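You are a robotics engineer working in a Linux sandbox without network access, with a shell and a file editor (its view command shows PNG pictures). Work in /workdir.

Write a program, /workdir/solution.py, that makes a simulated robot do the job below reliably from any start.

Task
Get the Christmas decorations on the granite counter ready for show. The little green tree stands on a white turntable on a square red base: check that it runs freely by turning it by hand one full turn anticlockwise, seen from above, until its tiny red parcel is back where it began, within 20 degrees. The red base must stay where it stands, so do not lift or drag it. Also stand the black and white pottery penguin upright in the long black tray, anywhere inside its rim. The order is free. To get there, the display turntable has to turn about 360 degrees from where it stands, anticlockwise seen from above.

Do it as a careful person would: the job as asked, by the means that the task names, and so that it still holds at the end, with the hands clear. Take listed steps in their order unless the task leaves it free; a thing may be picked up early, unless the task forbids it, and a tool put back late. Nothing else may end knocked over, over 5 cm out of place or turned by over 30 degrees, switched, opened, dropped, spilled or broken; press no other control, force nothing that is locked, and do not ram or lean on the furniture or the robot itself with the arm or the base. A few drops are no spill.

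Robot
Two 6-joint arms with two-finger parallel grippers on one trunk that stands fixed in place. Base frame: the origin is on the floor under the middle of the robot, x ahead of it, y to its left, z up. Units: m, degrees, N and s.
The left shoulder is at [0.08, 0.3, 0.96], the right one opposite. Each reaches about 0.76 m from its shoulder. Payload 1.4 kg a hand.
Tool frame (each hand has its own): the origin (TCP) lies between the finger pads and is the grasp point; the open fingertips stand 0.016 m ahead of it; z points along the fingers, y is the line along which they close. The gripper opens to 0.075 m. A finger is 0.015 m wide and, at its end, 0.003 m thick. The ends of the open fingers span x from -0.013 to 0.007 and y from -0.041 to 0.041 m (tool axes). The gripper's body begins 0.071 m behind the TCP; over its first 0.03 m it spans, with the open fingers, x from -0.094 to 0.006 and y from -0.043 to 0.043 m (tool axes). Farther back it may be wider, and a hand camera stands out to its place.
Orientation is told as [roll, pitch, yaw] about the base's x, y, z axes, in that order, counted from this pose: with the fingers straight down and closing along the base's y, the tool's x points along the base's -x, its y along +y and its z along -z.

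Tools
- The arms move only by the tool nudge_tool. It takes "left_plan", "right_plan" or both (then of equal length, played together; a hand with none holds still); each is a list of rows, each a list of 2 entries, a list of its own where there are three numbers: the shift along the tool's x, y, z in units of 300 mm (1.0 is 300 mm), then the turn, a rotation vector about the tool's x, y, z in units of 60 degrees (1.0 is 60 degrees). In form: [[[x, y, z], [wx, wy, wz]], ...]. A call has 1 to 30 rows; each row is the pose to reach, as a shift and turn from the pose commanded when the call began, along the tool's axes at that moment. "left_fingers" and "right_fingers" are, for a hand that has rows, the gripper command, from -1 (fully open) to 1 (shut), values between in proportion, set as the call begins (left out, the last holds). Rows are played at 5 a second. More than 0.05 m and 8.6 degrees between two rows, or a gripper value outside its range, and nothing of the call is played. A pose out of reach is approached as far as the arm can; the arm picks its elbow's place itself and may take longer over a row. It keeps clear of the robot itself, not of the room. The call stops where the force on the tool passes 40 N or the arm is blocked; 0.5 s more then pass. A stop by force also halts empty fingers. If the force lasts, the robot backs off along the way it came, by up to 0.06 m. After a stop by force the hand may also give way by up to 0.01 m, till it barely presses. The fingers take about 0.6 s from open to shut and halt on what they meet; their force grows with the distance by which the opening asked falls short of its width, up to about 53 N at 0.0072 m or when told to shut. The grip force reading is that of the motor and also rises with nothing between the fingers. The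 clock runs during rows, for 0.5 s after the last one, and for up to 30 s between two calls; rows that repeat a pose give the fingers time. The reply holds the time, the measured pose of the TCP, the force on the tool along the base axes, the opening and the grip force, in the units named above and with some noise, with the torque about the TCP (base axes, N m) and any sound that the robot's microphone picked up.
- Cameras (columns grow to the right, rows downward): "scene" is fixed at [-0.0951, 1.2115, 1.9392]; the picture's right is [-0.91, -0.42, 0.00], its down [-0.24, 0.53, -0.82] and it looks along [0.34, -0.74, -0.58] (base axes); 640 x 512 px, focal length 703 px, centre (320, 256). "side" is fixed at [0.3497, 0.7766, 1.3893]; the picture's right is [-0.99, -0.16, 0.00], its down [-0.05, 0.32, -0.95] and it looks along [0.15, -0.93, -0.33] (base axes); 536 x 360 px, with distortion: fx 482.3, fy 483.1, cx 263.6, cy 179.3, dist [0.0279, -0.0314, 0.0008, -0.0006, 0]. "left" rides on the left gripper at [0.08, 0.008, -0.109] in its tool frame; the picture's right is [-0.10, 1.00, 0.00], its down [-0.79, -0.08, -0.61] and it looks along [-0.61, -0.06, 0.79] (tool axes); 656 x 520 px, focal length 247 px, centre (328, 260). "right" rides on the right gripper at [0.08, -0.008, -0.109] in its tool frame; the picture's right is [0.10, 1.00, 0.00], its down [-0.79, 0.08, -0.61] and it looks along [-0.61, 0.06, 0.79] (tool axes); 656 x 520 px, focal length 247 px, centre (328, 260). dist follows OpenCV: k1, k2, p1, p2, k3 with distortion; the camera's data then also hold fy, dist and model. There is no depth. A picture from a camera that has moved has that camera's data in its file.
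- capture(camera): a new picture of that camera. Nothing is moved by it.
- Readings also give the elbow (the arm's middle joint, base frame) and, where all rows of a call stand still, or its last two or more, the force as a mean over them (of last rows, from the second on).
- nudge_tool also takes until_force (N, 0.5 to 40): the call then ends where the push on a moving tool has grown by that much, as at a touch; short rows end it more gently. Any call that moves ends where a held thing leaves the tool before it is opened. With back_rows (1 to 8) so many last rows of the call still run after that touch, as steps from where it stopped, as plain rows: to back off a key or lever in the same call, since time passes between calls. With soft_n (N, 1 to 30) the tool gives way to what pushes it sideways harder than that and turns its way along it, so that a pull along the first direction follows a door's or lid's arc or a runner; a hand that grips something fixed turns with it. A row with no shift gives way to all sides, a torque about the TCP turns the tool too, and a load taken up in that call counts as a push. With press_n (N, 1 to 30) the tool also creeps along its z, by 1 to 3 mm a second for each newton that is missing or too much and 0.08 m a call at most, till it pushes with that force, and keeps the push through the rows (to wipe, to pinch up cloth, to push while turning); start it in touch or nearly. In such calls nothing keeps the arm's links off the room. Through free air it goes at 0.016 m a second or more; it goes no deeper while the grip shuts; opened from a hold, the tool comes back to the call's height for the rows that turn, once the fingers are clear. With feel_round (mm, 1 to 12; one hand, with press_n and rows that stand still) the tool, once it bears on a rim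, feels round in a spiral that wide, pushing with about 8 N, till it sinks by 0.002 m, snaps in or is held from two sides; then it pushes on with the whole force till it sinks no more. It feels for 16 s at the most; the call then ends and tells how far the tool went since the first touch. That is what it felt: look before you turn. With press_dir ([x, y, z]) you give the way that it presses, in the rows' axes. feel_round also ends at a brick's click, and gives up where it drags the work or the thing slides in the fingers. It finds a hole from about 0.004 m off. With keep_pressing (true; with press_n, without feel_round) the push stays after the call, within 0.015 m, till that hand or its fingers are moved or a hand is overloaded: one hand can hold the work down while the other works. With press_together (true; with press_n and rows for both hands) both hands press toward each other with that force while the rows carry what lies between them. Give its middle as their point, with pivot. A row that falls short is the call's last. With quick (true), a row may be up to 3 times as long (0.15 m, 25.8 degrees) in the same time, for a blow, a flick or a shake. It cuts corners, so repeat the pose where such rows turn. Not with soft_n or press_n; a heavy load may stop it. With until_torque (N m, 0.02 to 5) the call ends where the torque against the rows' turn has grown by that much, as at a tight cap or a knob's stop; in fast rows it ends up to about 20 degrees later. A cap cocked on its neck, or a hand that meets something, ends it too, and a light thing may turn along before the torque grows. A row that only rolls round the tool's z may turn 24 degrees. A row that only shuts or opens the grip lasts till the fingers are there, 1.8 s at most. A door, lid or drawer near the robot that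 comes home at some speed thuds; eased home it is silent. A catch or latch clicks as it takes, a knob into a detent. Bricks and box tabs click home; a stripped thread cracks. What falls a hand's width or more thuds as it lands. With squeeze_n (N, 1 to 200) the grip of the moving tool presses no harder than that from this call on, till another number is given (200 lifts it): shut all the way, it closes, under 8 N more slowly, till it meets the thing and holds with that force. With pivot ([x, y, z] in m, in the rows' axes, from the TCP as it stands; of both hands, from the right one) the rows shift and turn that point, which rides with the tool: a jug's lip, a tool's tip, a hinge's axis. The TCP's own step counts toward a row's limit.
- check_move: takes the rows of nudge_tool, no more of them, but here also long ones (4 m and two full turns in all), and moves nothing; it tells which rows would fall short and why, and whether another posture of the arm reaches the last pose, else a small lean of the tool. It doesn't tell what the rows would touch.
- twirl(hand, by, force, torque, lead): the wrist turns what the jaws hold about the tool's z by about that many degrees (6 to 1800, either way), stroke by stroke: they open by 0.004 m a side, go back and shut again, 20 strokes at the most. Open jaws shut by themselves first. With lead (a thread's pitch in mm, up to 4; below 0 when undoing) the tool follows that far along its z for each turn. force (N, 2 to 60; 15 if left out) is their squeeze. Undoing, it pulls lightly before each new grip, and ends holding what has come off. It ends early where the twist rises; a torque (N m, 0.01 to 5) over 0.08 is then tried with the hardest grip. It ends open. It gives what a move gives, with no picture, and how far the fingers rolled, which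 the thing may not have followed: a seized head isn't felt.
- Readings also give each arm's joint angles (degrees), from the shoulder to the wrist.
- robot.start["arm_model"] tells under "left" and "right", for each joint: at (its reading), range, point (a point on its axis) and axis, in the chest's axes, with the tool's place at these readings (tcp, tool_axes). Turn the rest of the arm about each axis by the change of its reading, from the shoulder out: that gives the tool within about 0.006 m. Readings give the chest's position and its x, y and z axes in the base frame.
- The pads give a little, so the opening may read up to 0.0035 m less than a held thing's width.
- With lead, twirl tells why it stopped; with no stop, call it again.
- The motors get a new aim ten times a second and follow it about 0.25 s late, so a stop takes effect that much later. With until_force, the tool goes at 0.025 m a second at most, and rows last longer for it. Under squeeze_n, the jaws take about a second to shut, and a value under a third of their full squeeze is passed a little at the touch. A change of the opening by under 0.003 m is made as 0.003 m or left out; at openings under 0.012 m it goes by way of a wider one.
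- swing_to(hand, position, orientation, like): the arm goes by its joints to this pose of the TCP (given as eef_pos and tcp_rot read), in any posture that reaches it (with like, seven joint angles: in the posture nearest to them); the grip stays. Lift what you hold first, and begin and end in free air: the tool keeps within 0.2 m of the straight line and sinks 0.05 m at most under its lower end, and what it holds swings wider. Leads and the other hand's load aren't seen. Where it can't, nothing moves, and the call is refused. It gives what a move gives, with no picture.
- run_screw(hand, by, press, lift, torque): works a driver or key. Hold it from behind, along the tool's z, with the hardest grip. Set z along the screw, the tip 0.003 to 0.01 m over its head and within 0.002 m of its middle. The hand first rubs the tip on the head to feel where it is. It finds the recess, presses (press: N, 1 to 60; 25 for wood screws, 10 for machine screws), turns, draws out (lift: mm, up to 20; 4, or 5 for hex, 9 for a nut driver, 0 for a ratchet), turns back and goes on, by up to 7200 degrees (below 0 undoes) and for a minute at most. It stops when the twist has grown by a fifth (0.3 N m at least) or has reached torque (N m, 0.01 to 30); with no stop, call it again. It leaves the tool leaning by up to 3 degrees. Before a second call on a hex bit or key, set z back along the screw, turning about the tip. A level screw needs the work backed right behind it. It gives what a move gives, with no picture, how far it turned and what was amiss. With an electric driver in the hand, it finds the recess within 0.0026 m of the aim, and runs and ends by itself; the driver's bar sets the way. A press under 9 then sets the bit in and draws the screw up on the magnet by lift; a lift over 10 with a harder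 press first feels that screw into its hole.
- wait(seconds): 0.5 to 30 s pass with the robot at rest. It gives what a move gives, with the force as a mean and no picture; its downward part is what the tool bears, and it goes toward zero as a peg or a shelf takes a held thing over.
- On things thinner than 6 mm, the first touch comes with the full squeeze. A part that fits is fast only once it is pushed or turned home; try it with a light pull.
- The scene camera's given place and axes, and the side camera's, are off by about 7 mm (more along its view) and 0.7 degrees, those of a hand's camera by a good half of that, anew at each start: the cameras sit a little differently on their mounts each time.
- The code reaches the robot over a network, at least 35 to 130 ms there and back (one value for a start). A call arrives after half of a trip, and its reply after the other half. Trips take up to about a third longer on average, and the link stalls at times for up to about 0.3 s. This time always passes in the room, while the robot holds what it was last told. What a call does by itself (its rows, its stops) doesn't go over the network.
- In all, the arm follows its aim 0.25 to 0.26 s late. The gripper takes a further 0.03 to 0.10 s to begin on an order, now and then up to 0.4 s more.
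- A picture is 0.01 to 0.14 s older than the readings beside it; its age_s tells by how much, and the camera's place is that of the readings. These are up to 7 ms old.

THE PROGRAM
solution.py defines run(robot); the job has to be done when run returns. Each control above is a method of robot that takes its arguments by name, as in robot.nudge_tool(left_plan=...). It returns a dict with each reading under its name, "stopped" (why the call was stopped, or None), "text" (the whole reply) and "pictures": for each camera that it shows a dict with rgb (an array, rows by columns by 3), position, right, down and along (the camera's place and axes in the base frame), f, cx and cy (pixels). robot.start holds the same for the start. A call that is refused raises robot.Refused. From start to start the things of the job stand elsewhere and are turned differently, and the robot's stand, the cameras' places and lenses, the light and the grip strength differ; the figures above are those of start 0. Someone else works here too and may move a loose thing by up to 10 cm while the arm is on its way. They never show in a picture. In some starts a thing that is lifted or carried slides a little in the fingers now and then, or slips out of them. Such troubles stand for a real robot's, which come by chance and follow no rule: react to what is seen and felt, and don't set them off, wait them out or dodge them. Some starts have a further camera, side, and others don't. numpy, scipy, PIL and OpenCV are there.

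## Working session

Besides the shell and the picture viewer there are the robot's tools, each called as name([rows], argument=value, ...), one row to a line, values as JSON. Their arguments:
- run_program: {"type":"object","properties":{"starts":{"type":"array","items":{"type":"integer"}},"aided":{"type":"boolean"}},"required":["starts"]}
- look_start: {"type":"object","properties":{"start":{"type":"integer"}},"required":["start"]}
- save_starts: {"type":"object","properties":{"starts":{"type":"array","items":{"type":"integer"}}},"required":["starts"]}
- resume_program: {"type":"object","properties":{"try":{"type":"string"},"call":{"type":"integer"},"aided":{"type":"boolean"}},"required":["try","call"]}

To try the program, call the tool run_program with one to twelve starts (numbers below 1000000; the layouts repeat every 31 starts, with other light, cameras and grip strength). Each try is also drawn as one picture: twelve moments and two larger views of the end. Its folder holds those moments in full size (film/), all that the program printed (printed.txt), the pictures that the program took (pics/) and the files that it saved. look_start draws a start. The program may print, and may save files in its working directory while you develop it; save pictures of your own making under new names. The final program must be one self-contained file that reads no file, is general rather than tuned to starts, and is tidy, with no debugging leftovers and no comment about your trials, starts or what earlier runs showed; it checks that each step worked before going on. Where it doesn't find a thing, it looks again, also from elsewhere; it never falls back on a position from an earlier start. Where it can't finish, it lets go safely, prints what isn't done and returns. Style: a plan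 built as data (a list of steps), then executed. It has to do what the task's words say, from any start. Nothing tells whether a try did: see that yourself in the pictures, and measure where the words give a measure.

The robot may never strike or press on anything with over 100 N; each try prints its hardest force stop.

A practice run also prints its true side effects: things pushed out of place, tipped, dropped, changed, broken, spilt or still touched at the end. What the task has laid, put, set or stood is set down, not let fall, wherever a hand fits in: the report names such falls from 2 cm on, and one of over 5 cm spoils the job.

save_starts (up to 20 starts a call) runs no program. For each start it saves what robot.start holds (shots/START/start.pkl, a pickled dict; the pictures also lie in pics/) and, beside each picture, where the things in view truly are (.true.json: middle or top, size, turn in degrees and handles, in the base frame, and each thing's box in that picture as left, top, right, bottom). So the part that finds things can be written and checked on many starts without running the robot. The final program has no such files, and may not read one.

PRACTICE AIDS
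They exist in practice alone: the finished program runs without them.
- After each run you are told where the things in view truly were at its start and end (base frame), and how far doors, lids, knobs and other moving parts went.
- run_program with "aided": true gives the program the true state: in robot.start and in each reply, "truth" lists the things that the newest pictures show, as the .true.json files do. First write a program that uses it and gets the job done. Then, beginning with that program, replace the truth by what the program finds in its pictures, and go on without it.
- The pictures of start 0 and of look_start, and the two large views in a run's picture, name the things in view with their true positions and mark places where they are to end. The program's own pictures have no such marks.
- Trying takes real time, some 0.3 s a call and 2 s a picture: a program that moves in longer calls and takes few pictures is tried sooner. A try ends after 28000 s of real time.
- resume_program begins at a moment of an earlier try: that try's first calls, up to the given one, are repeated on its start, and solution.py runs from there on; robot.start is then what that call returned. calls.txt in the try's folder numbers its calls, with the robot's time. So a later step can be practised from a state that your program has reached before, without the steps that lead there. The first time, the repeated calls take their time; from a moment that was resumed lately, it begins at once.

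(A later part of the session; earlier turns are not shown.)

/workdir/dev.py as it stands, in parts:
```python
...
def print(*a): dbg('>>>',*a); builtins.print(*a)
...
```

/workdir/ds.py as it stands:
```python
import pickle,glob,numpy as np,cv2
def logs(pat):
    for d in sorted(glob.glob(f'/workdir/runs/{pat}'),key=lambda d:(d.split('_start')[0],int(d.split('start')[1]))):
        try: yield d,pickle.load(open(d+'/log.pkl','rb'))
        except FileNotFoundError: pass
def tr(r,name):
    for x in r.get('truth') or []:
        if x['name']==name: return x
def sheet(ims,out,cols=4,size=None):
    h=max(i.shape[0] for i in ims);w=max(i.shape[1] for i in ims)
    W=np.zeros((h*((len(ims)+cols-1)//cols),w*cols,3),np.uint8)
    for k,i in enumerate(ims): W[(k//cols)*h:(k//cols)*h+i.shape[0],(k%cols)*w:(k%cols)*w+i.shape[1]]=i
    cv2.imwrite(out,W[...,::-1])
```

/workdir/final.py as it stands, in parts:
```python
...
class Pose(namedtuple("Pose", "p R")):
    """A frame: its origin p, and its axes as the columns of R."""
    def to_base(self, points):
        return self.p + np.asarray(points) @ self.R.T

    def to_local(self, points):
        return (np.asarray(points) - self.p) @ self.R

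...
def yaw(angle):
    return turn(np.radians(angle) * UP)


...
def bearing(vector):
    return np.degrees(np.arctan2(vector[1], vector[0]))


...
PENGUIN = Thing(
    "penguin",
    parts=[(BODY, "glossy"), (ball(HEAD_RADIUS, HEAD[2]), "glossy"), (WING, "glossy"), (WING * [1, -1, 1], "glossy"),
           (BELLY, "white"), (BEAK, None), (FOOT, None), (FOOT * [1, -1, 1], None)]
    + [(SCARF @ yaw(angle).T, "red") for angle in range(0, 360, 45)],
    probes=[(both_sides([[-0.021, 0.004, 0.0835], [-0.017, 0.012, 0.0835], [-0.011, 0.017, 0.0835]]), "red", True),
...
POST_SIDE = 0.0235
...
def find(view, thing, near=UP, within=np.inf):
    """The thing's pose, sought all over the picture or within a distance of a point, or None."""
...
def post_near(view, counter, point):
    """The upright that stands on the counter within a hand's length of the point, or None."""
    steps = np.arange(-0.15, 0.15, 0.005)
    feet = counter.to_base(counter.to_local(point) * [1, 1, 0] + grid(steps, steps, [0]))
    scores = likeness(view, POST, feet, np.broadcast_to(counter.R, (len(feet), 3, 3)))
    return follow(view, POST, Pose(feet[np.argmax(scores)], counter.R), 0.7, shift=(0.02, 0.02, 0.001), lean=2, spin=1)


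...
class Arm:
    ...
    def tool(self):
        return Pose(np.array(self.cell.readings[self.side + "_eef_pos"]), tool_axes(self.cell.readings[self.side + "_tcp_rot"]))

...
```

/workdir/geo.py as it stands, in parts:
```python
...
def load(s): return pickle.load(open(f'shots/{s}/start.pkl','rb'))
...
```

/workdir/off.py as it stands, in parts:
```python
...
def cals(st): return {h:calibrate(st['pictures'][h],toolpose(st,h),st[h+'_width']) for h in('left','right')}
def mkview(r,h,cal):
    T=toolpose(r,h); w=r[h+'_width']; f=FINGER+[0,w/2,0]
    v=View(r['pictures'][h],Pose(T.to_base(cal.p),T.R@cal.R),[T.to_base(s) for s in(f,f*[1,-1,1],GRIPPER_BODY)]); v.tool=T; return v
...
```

```bash
cd /workdir; cut -c1-250 runs/011_start7/out.txt | head -24; echo; cut -c1-250 runs/011_start16/out.txt | grep -v "bring\|park\|find tray\|POST\|post:" | head -90
```

```text
#1 t=2.2 survey/seek/bring r at [ 0.3101 -0.2086  0.995 ] dip 81 az 1 lag [ 0.1  1.4 -5. ] [0.1 1.  0. ] F [-0.8, -0.9, -2.4] w 0.0 g 41.3 el 100.2 
#2 t=4.8 survey/seek/bring r at [ 0.3798 -0.1686  1.1437] dip 46 az 12 lag [-0.2  1.4 -6.3] [-0.   1.1  0. ] F [-0.3, -0.4, -1.1] w 0.0 g 41.7 el 79.5 
    find penguin: [ 0.7503 -0.1584  0.9311] tilt 1 q 0.96 l 0.82 yaw -98 head in tool [-183.8  -68.5  331.7] | true [0.727, -0.164, 0.994] -98.0 0
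    find tray: [ 0.6034 -0.2292  0.9335] tilt 2 q 0.90 l 0.79 | true [0.6, -0.235, 0.945] -90.0 0
    find tree display: [0.6072 0.0879 0.9445] tilt 3 q 0.97 l 0.75 tier in tool [-146.2  198.4  241.3] | true [0.6, 0.08, 0.959] -90.0 0
    follow shelves' post: [ 0.7398 -0.214   0.9333] tilt 3 q 0.92 l 0.65 | true None None None
    GRASP right az -24 dip 10 short 0 gaps [0.006 0.008] beak 0.000 penguin [ 0.7358 -0.1588  0.9354] yaw 262 place [ 0.6044 -0.1194  0.9417] post [ 0.004 -0.055 -0.002]
#4 t=10.6 survey/seek/bring r at [ 0.4439 -0.1962  1.1584] dip 45 az 8 lag [-1.5 -0.2  0.8] [ 0.1 -0.4 -0.1] F [-3.8, 0.0, -3.7] w 0.0 g 41.9 el 65.3 
    find penguin: [ 0.7477 -0.1598  0.9322] tilt 1 q 0.95 l 0.82 yaw -98 head in tool [-124.7   -6.8  305. ] | true [0.727, -0.164, 0.994] -98.0 0
    find tray: [ 0.6051 -0.2305  0.9346] tilt 2 q 0.90 l 0.80 | true [0.6, -0.235, 0.945] -90.0 0
    find tree display: [0.6088 0.0852 0.9455] tilt 2 q 0.98 l 0.67 tier in tool [-78.2 252.  201.3] | true [0.6, 0.08, 0.959] -90.0 0
    follow shelves' post: [ 0.7421 -0.2165  0.9338] tilt 2 q 0.92 l 0.66 | true None None None
    GRASP right az 12 dip 22 short 0 gaps [0.003 0.008] beak 0.000 penguin [ 0.7386 -0.1608  0.9357] yaw 262 place [ 0.6058 -0.1892  0.94  ] post [ 0.003 -0.056 -0.002]
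#6 t=17.9 approach r at [ 0.6263 -0.1879  1.0949] dip 21 az 13 lag [-2.9  1.2  6.2] [ 0.1 -0.3 -0.3] F [0.7, 0.9, 1.0] w 0.054 g 0.1 el 77.5 
    find penguin: [ 0.7364 -0.1602  0.9382] tilt 2 q 0.89 l 0.55 yaw -98 head in tool [ 10.9   0.1 125.1] | true [0.727, -0.164, 0.994] -98.0 0
#8 t=21.6 approach r at [ 0.6788 -0.1759  1.0694] dip 21 az 13 lag [-1.5 -0.2  5.5] [ 0.2 -0.5 -0.1] F [-12.4, -2.7, -5.1] w 0.054 g 0.0 el 63.8 
    follow penguin: [ 0.7345 -0.1589  0.9381] tilt 2 q 0.94 l 0.36 yaw -98 head in tool [ 7.9  1.  64. ] | true [0.727, -0.164, 0.994] -98.0 0
#10 t=24.4 reach_head r at [ 0.7109 -0.169   1.0493] dip 25 az 12 lag [-22.8  -7.   18.1] [-0.6  3.4 -1.2] F [-19.7, -2.1, 3.2] w 0.054 g 0.1 el 40.5 
    follow penguin: [ 0.7354 -0.1591  0.9367] tilt 2 q 0.90 l 0.55 yaw -98 head in tool [ 0.5  1.7 26.7] | true [0.727, -0.164, 0.994] -98.0 0
#12 t=27.1 reach_head r at [ 0.7148 -0.1692  1.0494] dip 28 az 10 lag [-37.9 -13.   32.3] [-1.4  6.  -2.7] F [-15.9, -2.5, 14.7] w 0.054 g 0.2 el 17.0 
>>> Reach head: the right arm stopped short: it is held back.
#13 t=28.5 withdraw/let_go r at [ 0.7142 -0.1651  1.0497] dip 28 az 11 lag [-0.6  4.1  0.3] [0.1 0.  0.6] F [-15.9, -0.9, 14.0] w 0.0638 g 0.1 el 14.2 
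#14 t=30.7 withdraw/let_go r at [ 0.6791 -0.1715  1.063 ] dip 22 az 12 lag [ 33.8  10.  -44. ] [ 1.4 -5.6  2.2] F [7.3, 1.5, 3.5] w 0.0638 g 0.2 el 62.8 
>>> Withdraw: the right arm stopped short: it is held back.

    find penguin: [0.6877 0.1063 0.9407] tilt 3 q 0.95 l 0.75 yaw -7 head in tool [-181.8  209.5  320.3] | true [0.668, 0.09, 0.994] -9.0 0
    find tree display: [0.5564 0.2781 0.9389] tilt 2 q 0.96 l 0.83 tier in tool [-131.1  404.6  237.1] | true [0.55, 0.272, 0.959] -90.0 0
    GRASP left az 0 dip 22 short 0 gaps [0.028 0.008] beak 0.013 penguin [0.6772 0.0992 0.9427] yaw -7 place [0.5583 0.0694 0.9462] post None
    find penguin: [0.6844 0.094  0.9301] tilt 0 q 0.87 l 0.85 yaw -11 head in tool [-90.6 112.  276.7] | true [0.668, 0.09, 0.994] -9.0 0
    find tree display: [0.5514 0.274  0.94  ] tilt 1 q 0.97 l 0.56 tier in tool [ 11.9 242.2 121.9] | true [0.55, 0.272, 0.959] -90.0 0
    GRASP left az 0 dip 22 short 0 gaps [0.028 0.008] beak 0.012 penguin [0.6754 0.0943 0.9334] yaw -12 place [0.5565 0.0706 0.9393] post [-0.024 -0.188 -0.001]
#8 t=22.0 approach l at [0.5627 0.0845 1.0958] dip 22 az -0 lag [-2.8 -2.1  7.5] [-0.4 -0.3 -0.3] F [-1.5, -0.9, 0.9] w 0.0669 g 0.1 el 79.3 
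    find penguin: [0.6714 0.0967 0.9343] tilt 1 q 0.82 l 0.47 yaw -10 head in tool [ 13.9  11.6 125.5] | true [0.668, 0.09, 0.994] -9.0 0
#10 t=25.4 approach l at [0.6115 0.0904 1.0617] dip 23 az 1 lag [-5.2  0.8  0.8] [0.2 0.2 0.3] F [-5.7, 2.1, -2.4] w 0.0669 g 0.1 el 72.7 
    follow penguin: [0.6703 0.0948 0.9348] tilt 1 q 0.73 l 0.40 yaw -11 head in tool [ 0.3  2.8 66.1] | true [0.668, 0.09, 0.994] -9.0 0
#12 t=28.1 reach_head l at [0.6702 0.0866 1.0335] dip 22 az 1 lag [-1.7 -1.4  5.7] [-0.3 -0.7  0.3] F [-8.1, 3.7, -2.6] w 0.0669 g 0.0 el 57.5 
    follow penguin: [0.6688 0.0937 0.9347] tilt 1 q 0.69 l 0.61 yaw -10 head in tool [-1.7  6.2 -1. ] | true [0.668, 0.09, 0.994] -9.0 0
#14 t=30.3 grip l at [0.6702 0.0868 1.033 ] dip 22 az 0 lag [-1.7 -1.2  5.2] [-0.2 -0.3 -0.1] F [0.1, 0.2, 1.4] w 0.0524 g 28.0 el 57.2 
    follow penguin: [0.6685 0.0937 0.9352] tilt 1 q 0.70 l 0.60 yaw -10 head in tool [-2.5  5.9 -1.6] | true [0.668, 0.09, 0.995] -9.0 0
#16 t=32.4 lift l at [0.67   0.0871 1.0631] dip 23 az 0 lag [ -4.8   0.3 -18. ] [ 0.8  3.3 -0.2] F [-8.4, 3.8, -5.4] w 0.0524 g 28.4 el 47.3 
    follow penguin: [0.6683 0.0952 0.9655] tilt 2 q 0.82 l 0.63 yaw -10 head in tool [-2.8  6.  -1.2] | true [0.667, 0.091, 1.024] -10.0 1
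#18 t=35.3 carry l at [0.5562 0.0652 1.0673] dip 23 az 1 lag [ -2.1   1.1 -26.1] [ 2.7  4.1 -0.9] F [5.1, -3.5, -1.4] w 0.0524 g 28.1 el 83.0 
    follow penguin: [0.5524 0.0752 0.9694] tilt 3 q 0.70 l 0.66 yaw -11 head in tool [-2.1  5.9 -1.4] | true [0.554, 0.07, 1.028] -9.0 2
#20 t=37.3 set_down l at [0.5548 0.0651 1.0388] dip 22 az 1 lag [ -2.5   1.9 -26.2] [ 2.6  3.8 -0.4] F [2.5, -2.2, -2.6] w 0.0524 g 28.6 el 91.0 
#21 t=38.2 set_down/lower l at [0.5553 0.0645 1.038 ] dip 21 az 1 lag [ -2.    1.3 -22. ] [ 2.2  3.3 -0.5] F [6.3, -2.3, 0.5] w 0.0524 g 28.2 el 91.6 
#22 t=39.2 set_down/lower l at [0.5558 0.0645 1.0379] dip 21 az 1 lag [ -1.5   1.3 -17.1] [ 1.9  2.6 -0.3] F [5.7, -3.3, 0.6] w 0.0524 g 28.0 el 92.4 
#23 t=40.2 set_down/lower l at [0.5564 0.0648 1.0372] dip 21 az 1 lag [ 0.6  0.3 -0.7] [ 0.1  0.  -0. ] F [0.8, -0.9, 0.6] w 0.0524 g 28.1 el 92.5 
    follow penguin: [0.5563 0.0701 0.9393] tilt 1 q 0.65 l 0.55 yaw -9 head in tool [-2.6  6.3 -1.3] | true [0.554, 0.069, 0.999] -8.0 1
#24 t=40.2 let_go l at [0.5564 0.0648 1.0372] dip 21 az 1 lag [ 0.6  0.3 -0.7] [ 0.1  0.  -0. ] F [0.8, -0.9, 0.6] w 0.0524 g 28.1 el 92.5 
>>> Let go: a move was refused: -1.0438340963059067 is not a number from -1 to 1.
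#25 t=43.6 withdraw/carry l at [0.6643 0.0876 1.0592] dip 25 az 1 lag [ -6.1  -0.1 -17.1] [ 1.2  2.9 -0.2] F [-13.3, 5.9, -7.7] w 0.0524 g 28.2 el 45.5 
    follow penguin: [0.657  0.096  0.9619] tilt 4 q 0.80 l 0.49 yaw -10 head in tool [-2.7  6.4 -1.3] | true [0.659, 0.091, 1.02] -9.0 4
#27 t=45.5 withdraw/set_down l at [0.6744 0.0846 1.0347] dip 21 az 0 lag [ -2.5  -3.5 -14.8] [ 0.7  2.2 -0.2] F [10.9, -4.6, 2.5] w 0.0524 g 27.3 el 56.5 
#28 t=46.5 withdraw/set_down/lower l at [0.6754 0.0846 1.0345] dip 21 az 0 lag [ -1.5  -3.5 -10. ] [ 0.5  1.5 -0.2] F [6.6, -3.8, 2.5] w 0.0524 g 28.0 el 57.6 
#29 t=47.5 withdraw/set_down/lower l at [0.6753 0.0848 1.0341] dip 20 az 0 lag [-1.6 -3.3 -5.4] [ 0.3  1.  -0.2] F [3.7, -2.2, 0.4] w 0.0524 g 28.5 el 58.8 
#30 t=48.4 withdraw/set_down/lower l at [0.675  0.0838 1.0339] dip 20 az 0 lag [-0.3 -1.  -0.2] [-0.  -0.  -0.2] F [4.0, -1.8, 1.8] w 0.0524 g 28.0 el 58.9 
    follow penguin: [0.6723 0.0894 0.9357] tilt 1 q 0.71 l 0.54 yaw -10 head in tool [-1.9  6.5 -2.5] | true [0.672, 0.087, 0.995] -9.0 1
#31 t=48.4 withdraw/let_go l at [0.675  0.0838 1.0339] dip 20 az 0 lag [-0.3 -1.  -0.2] [-0.  -0.  -0.2] F [4.0, -1.8, 1.8] w 0.0524 g 28.0 el 58.9 
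>>> Withdraw: a move was refused: -1.0438340963059067 is not a number from -1 to 1.
    find penguin: NONE | true [0.282, 0.269, 0.978] -21.0 46
    find penguin: NONE | true [0.282, 0.269, 0.978] -21.0 46
    find penguin: NONE | true [0.282, 0.27, 0.978] -21.0 46
    find penguin: NONE | true [0.36, 0.243, 1.103] -24.0 14
    find penguin: NONE | true [0.382, 0.126, 1.127] -39.0 13
    find penguin: NONE | true [0.38, 0.297, 1.076] -9.0 14
>>> Survey: can't find the penguin and the tray.
#48 t=95.7 withdraw/carry l at [0.4761 0.2414 1.0857] dip 38 az 7 lag [-203.4  153.4   -0.6] [-1.5 19.   7.2] F [-4.0, 1.5, -2.9] w 0.0061 g 0.0 el 94.0 stopped in row 9 (left hand): the held thing left the tool; the commanded pose is now the measure
>>> Carry: the left arm stopped short: stopped in row 9 (left hand): the held thing left the tool; the commanded pose is now the measured one.
#48 t=95.7 withdraw/let_go l at [0.4761 0.2414 1.0857] dip 38 az 7 lag [0. 0. 0.] [0. 0. 0.] F [-4.0, 1.5, -2.9] w 0.0061 g 0.0 el 94.0 stopped in row 9 (left hand): the held thing left the tool; the commanded pose is now the measured one heard: thud
>>> Withdraw: a move was refused: -1.0438340963059067 is not a number from -1 to 1.
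    find penguin: NONE | true [0.37, 0.568, 0.029] -20.0 99
    find penguin: NONE | true [0.37, 0.568, 0.029] -20.0 99
    find penguin: NONE | true [0.37, 0.568, 0.029] -20.0 99
    find penguin: NONE | true [0.37, 0.568, 0.029] -20.0 99
    find penguin: NONE | true [0.37, 0.568, 0.029] -20.0 99
    find penguin: NONE | true [0.37, 0.568, 0.029] -20.0 99
>>> Survey: can't find the penguin and the tray.
#64 t=132.1 withdraw/let_go l at [0.3998 0.3003 1.1196] dip 45 az 10 lag [-0.2  0.3 -0.4] [ 0.2  0.3 -0.3] F [3.2, 0.1, 2.4] w 0.0 g 45.1 el 89.9 
>>> Withdraw: a move was refused: -1.0438340963059067 is not a number from -1 to 1.
>>> Not done: stand the penguin in the tray.
```

View /workdir/runs/011_start16/film.png

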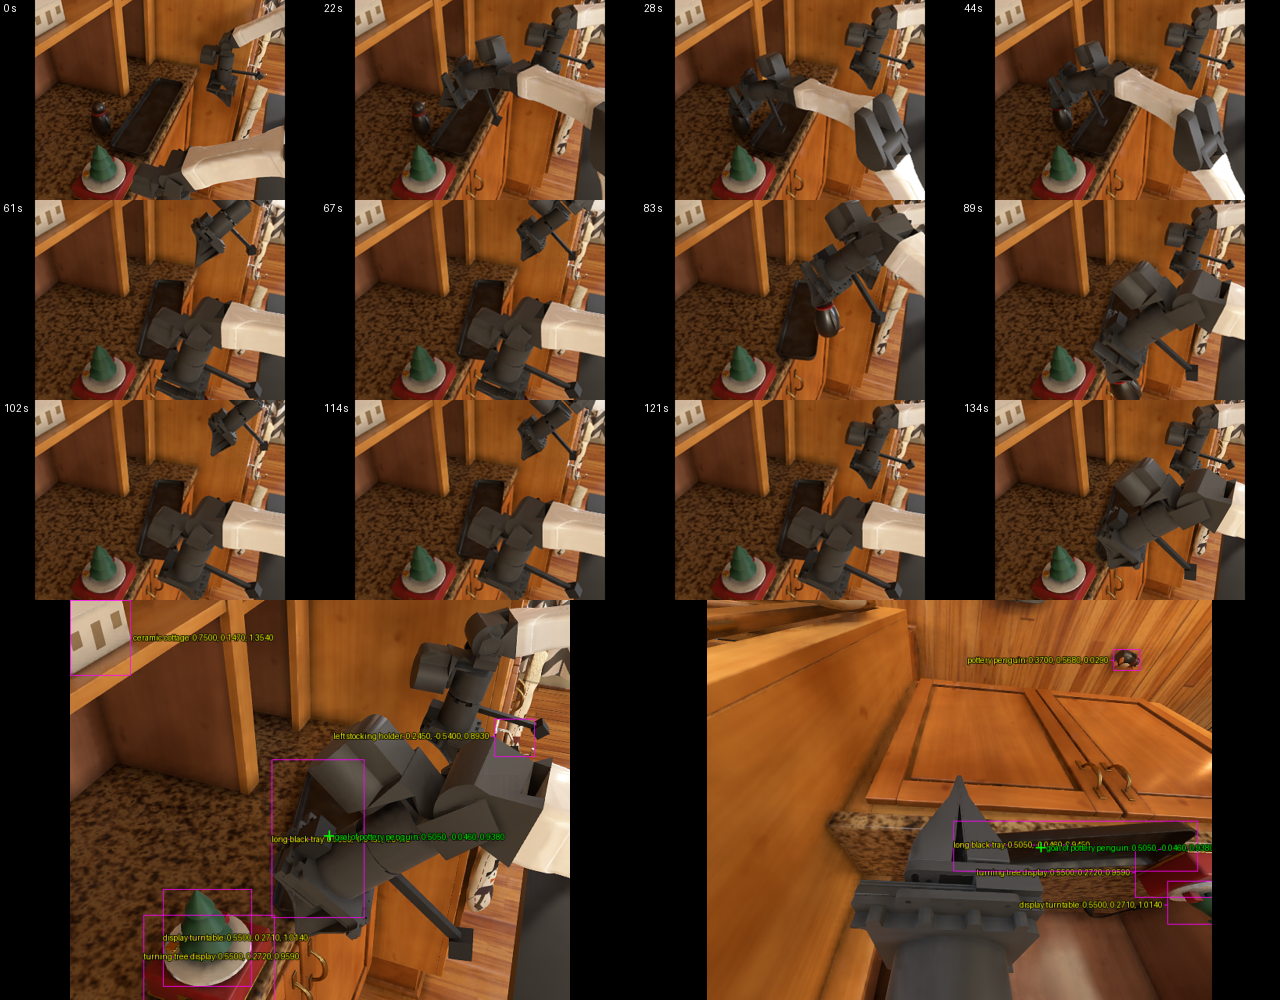

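```bash
cd /workdir; ls runs/011_start7/pics | grep png | head -12; python - <<'E'
from off import *
ims=[cv2.imread(f'runs/011_start7/pics/{n}_right.png')[::-1,::-1,::-1] for n in('009','011','013')]
ims=[cv2.resize((255*(i/255)**.7).astype(np.uint8)[100:460,150:510],None,fx=1.5,fy=1.5) for i in ims]
sheet(ims,'pics/a.png',3)
E
```

```text
000_left.png
000_right.png
000_scene.png
000_side.png
003_right.png
006_right.png
009_right.png
011_right.png
014_right.png
020_right.png
023_right.png
026_right.png[ WARN:0@0.521] global loadsave.cpp:275 findDecoder imread_('runs/011_start7/pics/013_right.png'): can't open/read file: check file path/integrity
Traceback (most recent call last):
  File "<stdin>", line 2, in <module>
TypeError: 'NoneType' object is not subscriptable
```

View /workdir/pics/a.png

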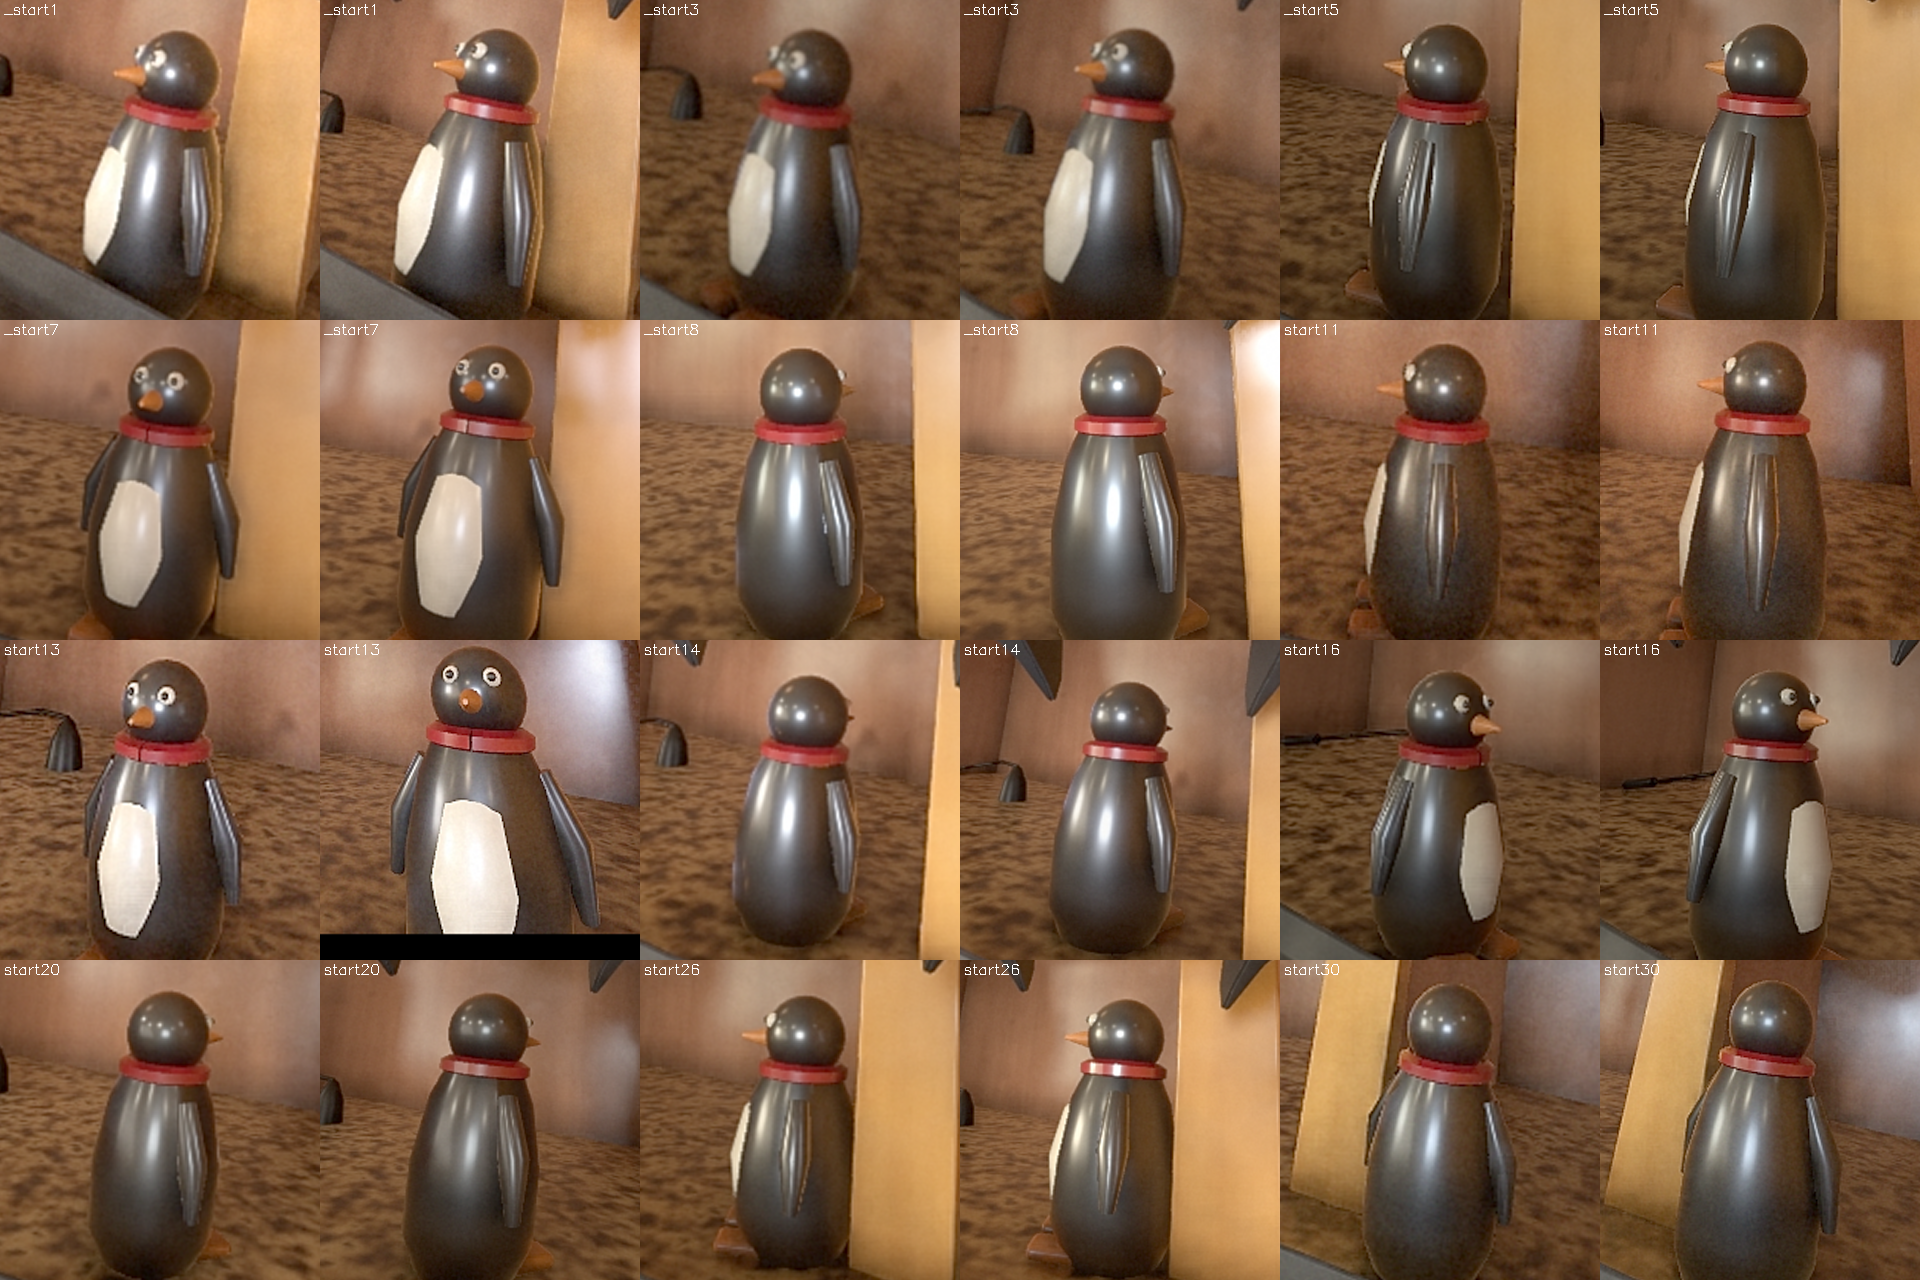

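View /workdir/runs/011_start7/film.png

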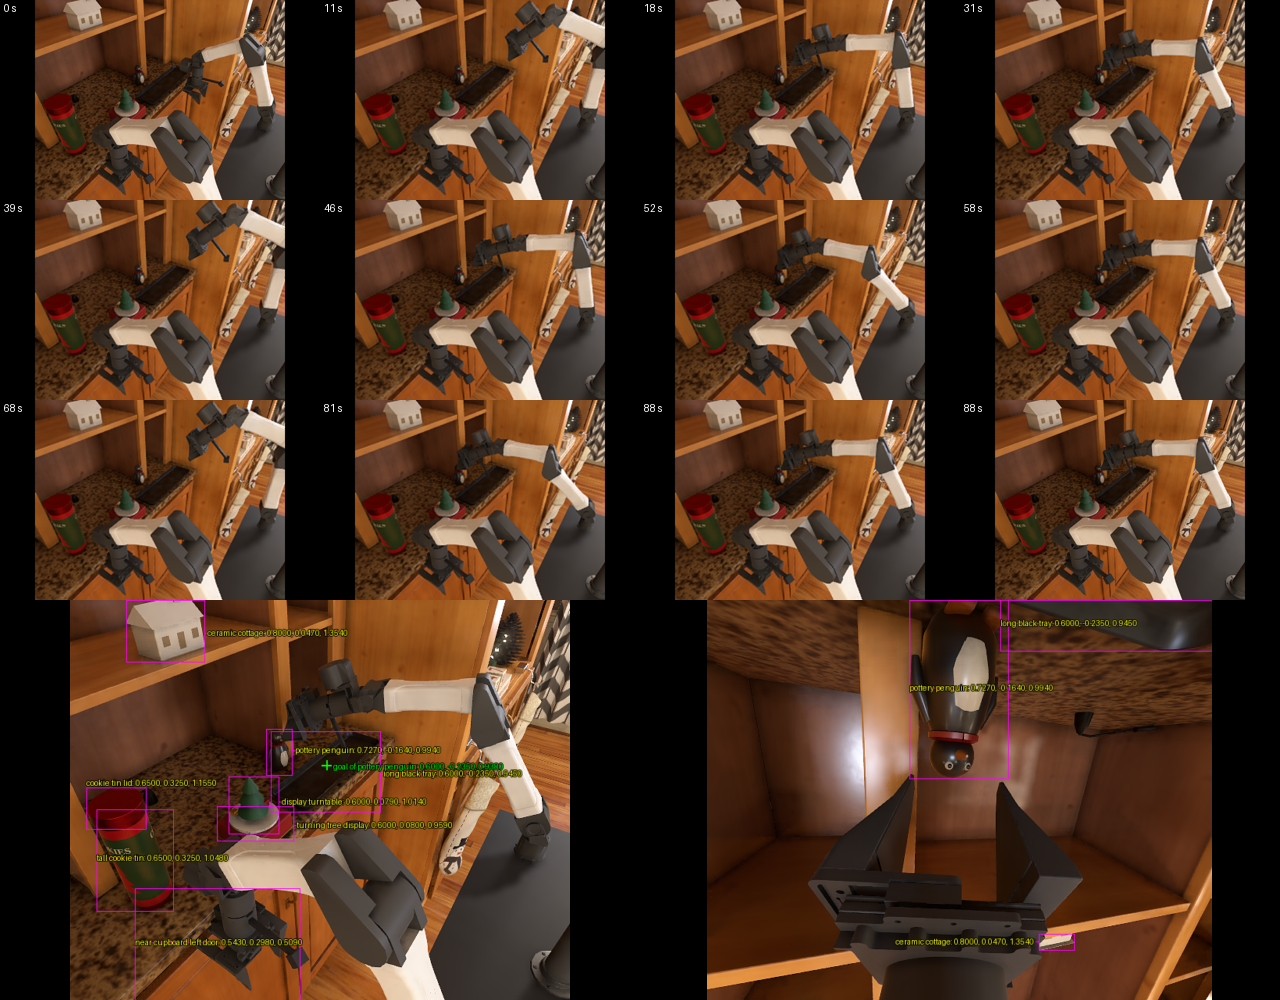

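```bash
cd /workdir; python - <<'E'
from off import *
ims=[cv2.imread(f'runs/011_start7/pics/{n}_right.png')[::-1,::-1,::-1] for n in('011','014')]
ims=[cv2.resize((255*(i/255)**.7).astype(np.uint8)[130:500,190:470],None,fx=2.2,fy=2.2) for i in ims]
sheet(ims,'pics/a.png',2)
st=pickle.load(open('runs/011_start7/start.pkl','rb')); C=cals(st)
for step,h,r,n in pickle.load(open('runs/011_start7/log.pkl','rb'))[:5]:
    v=mkview(r,h,C[h]); p=find(v,PENGUIN); 
    c=Pose(p.p,p.R@yaw(-bearing(p.R[:,0]))); q=post_near(v,c,p.p)
    print(n,step,p.p,q and (q.p-p.p), q and v.tool.to_local(q.to_base([0,POST_SIDE,.11])))
E
```

```text
3 survey/seek [ 0.7503 -0.1584  0.9311] [-0.0043 -0.056  -0.001 ] [-0.1838 -0.1017  0.3193]
5 survey/seek [ 0.7477 -0.1598  0.9322] [-0.0005 -0.0568 -0.0014] [-0.1276 -0.0402  0.2959]
7 approach [ 0.7364 -0.1602  0.9382] [ 0.0042 -0.0554 -0.0019] [ 0.0015 -0.0328  0.1247]
9 approach [ 0.7346 -0.1589  0.9382] [ 0.0054 -0.0558 -0.0027] [-0.0008 -0.0318  0.0632]
11 reach_head [ 0.7358 -0.159   0.9368] None None
```

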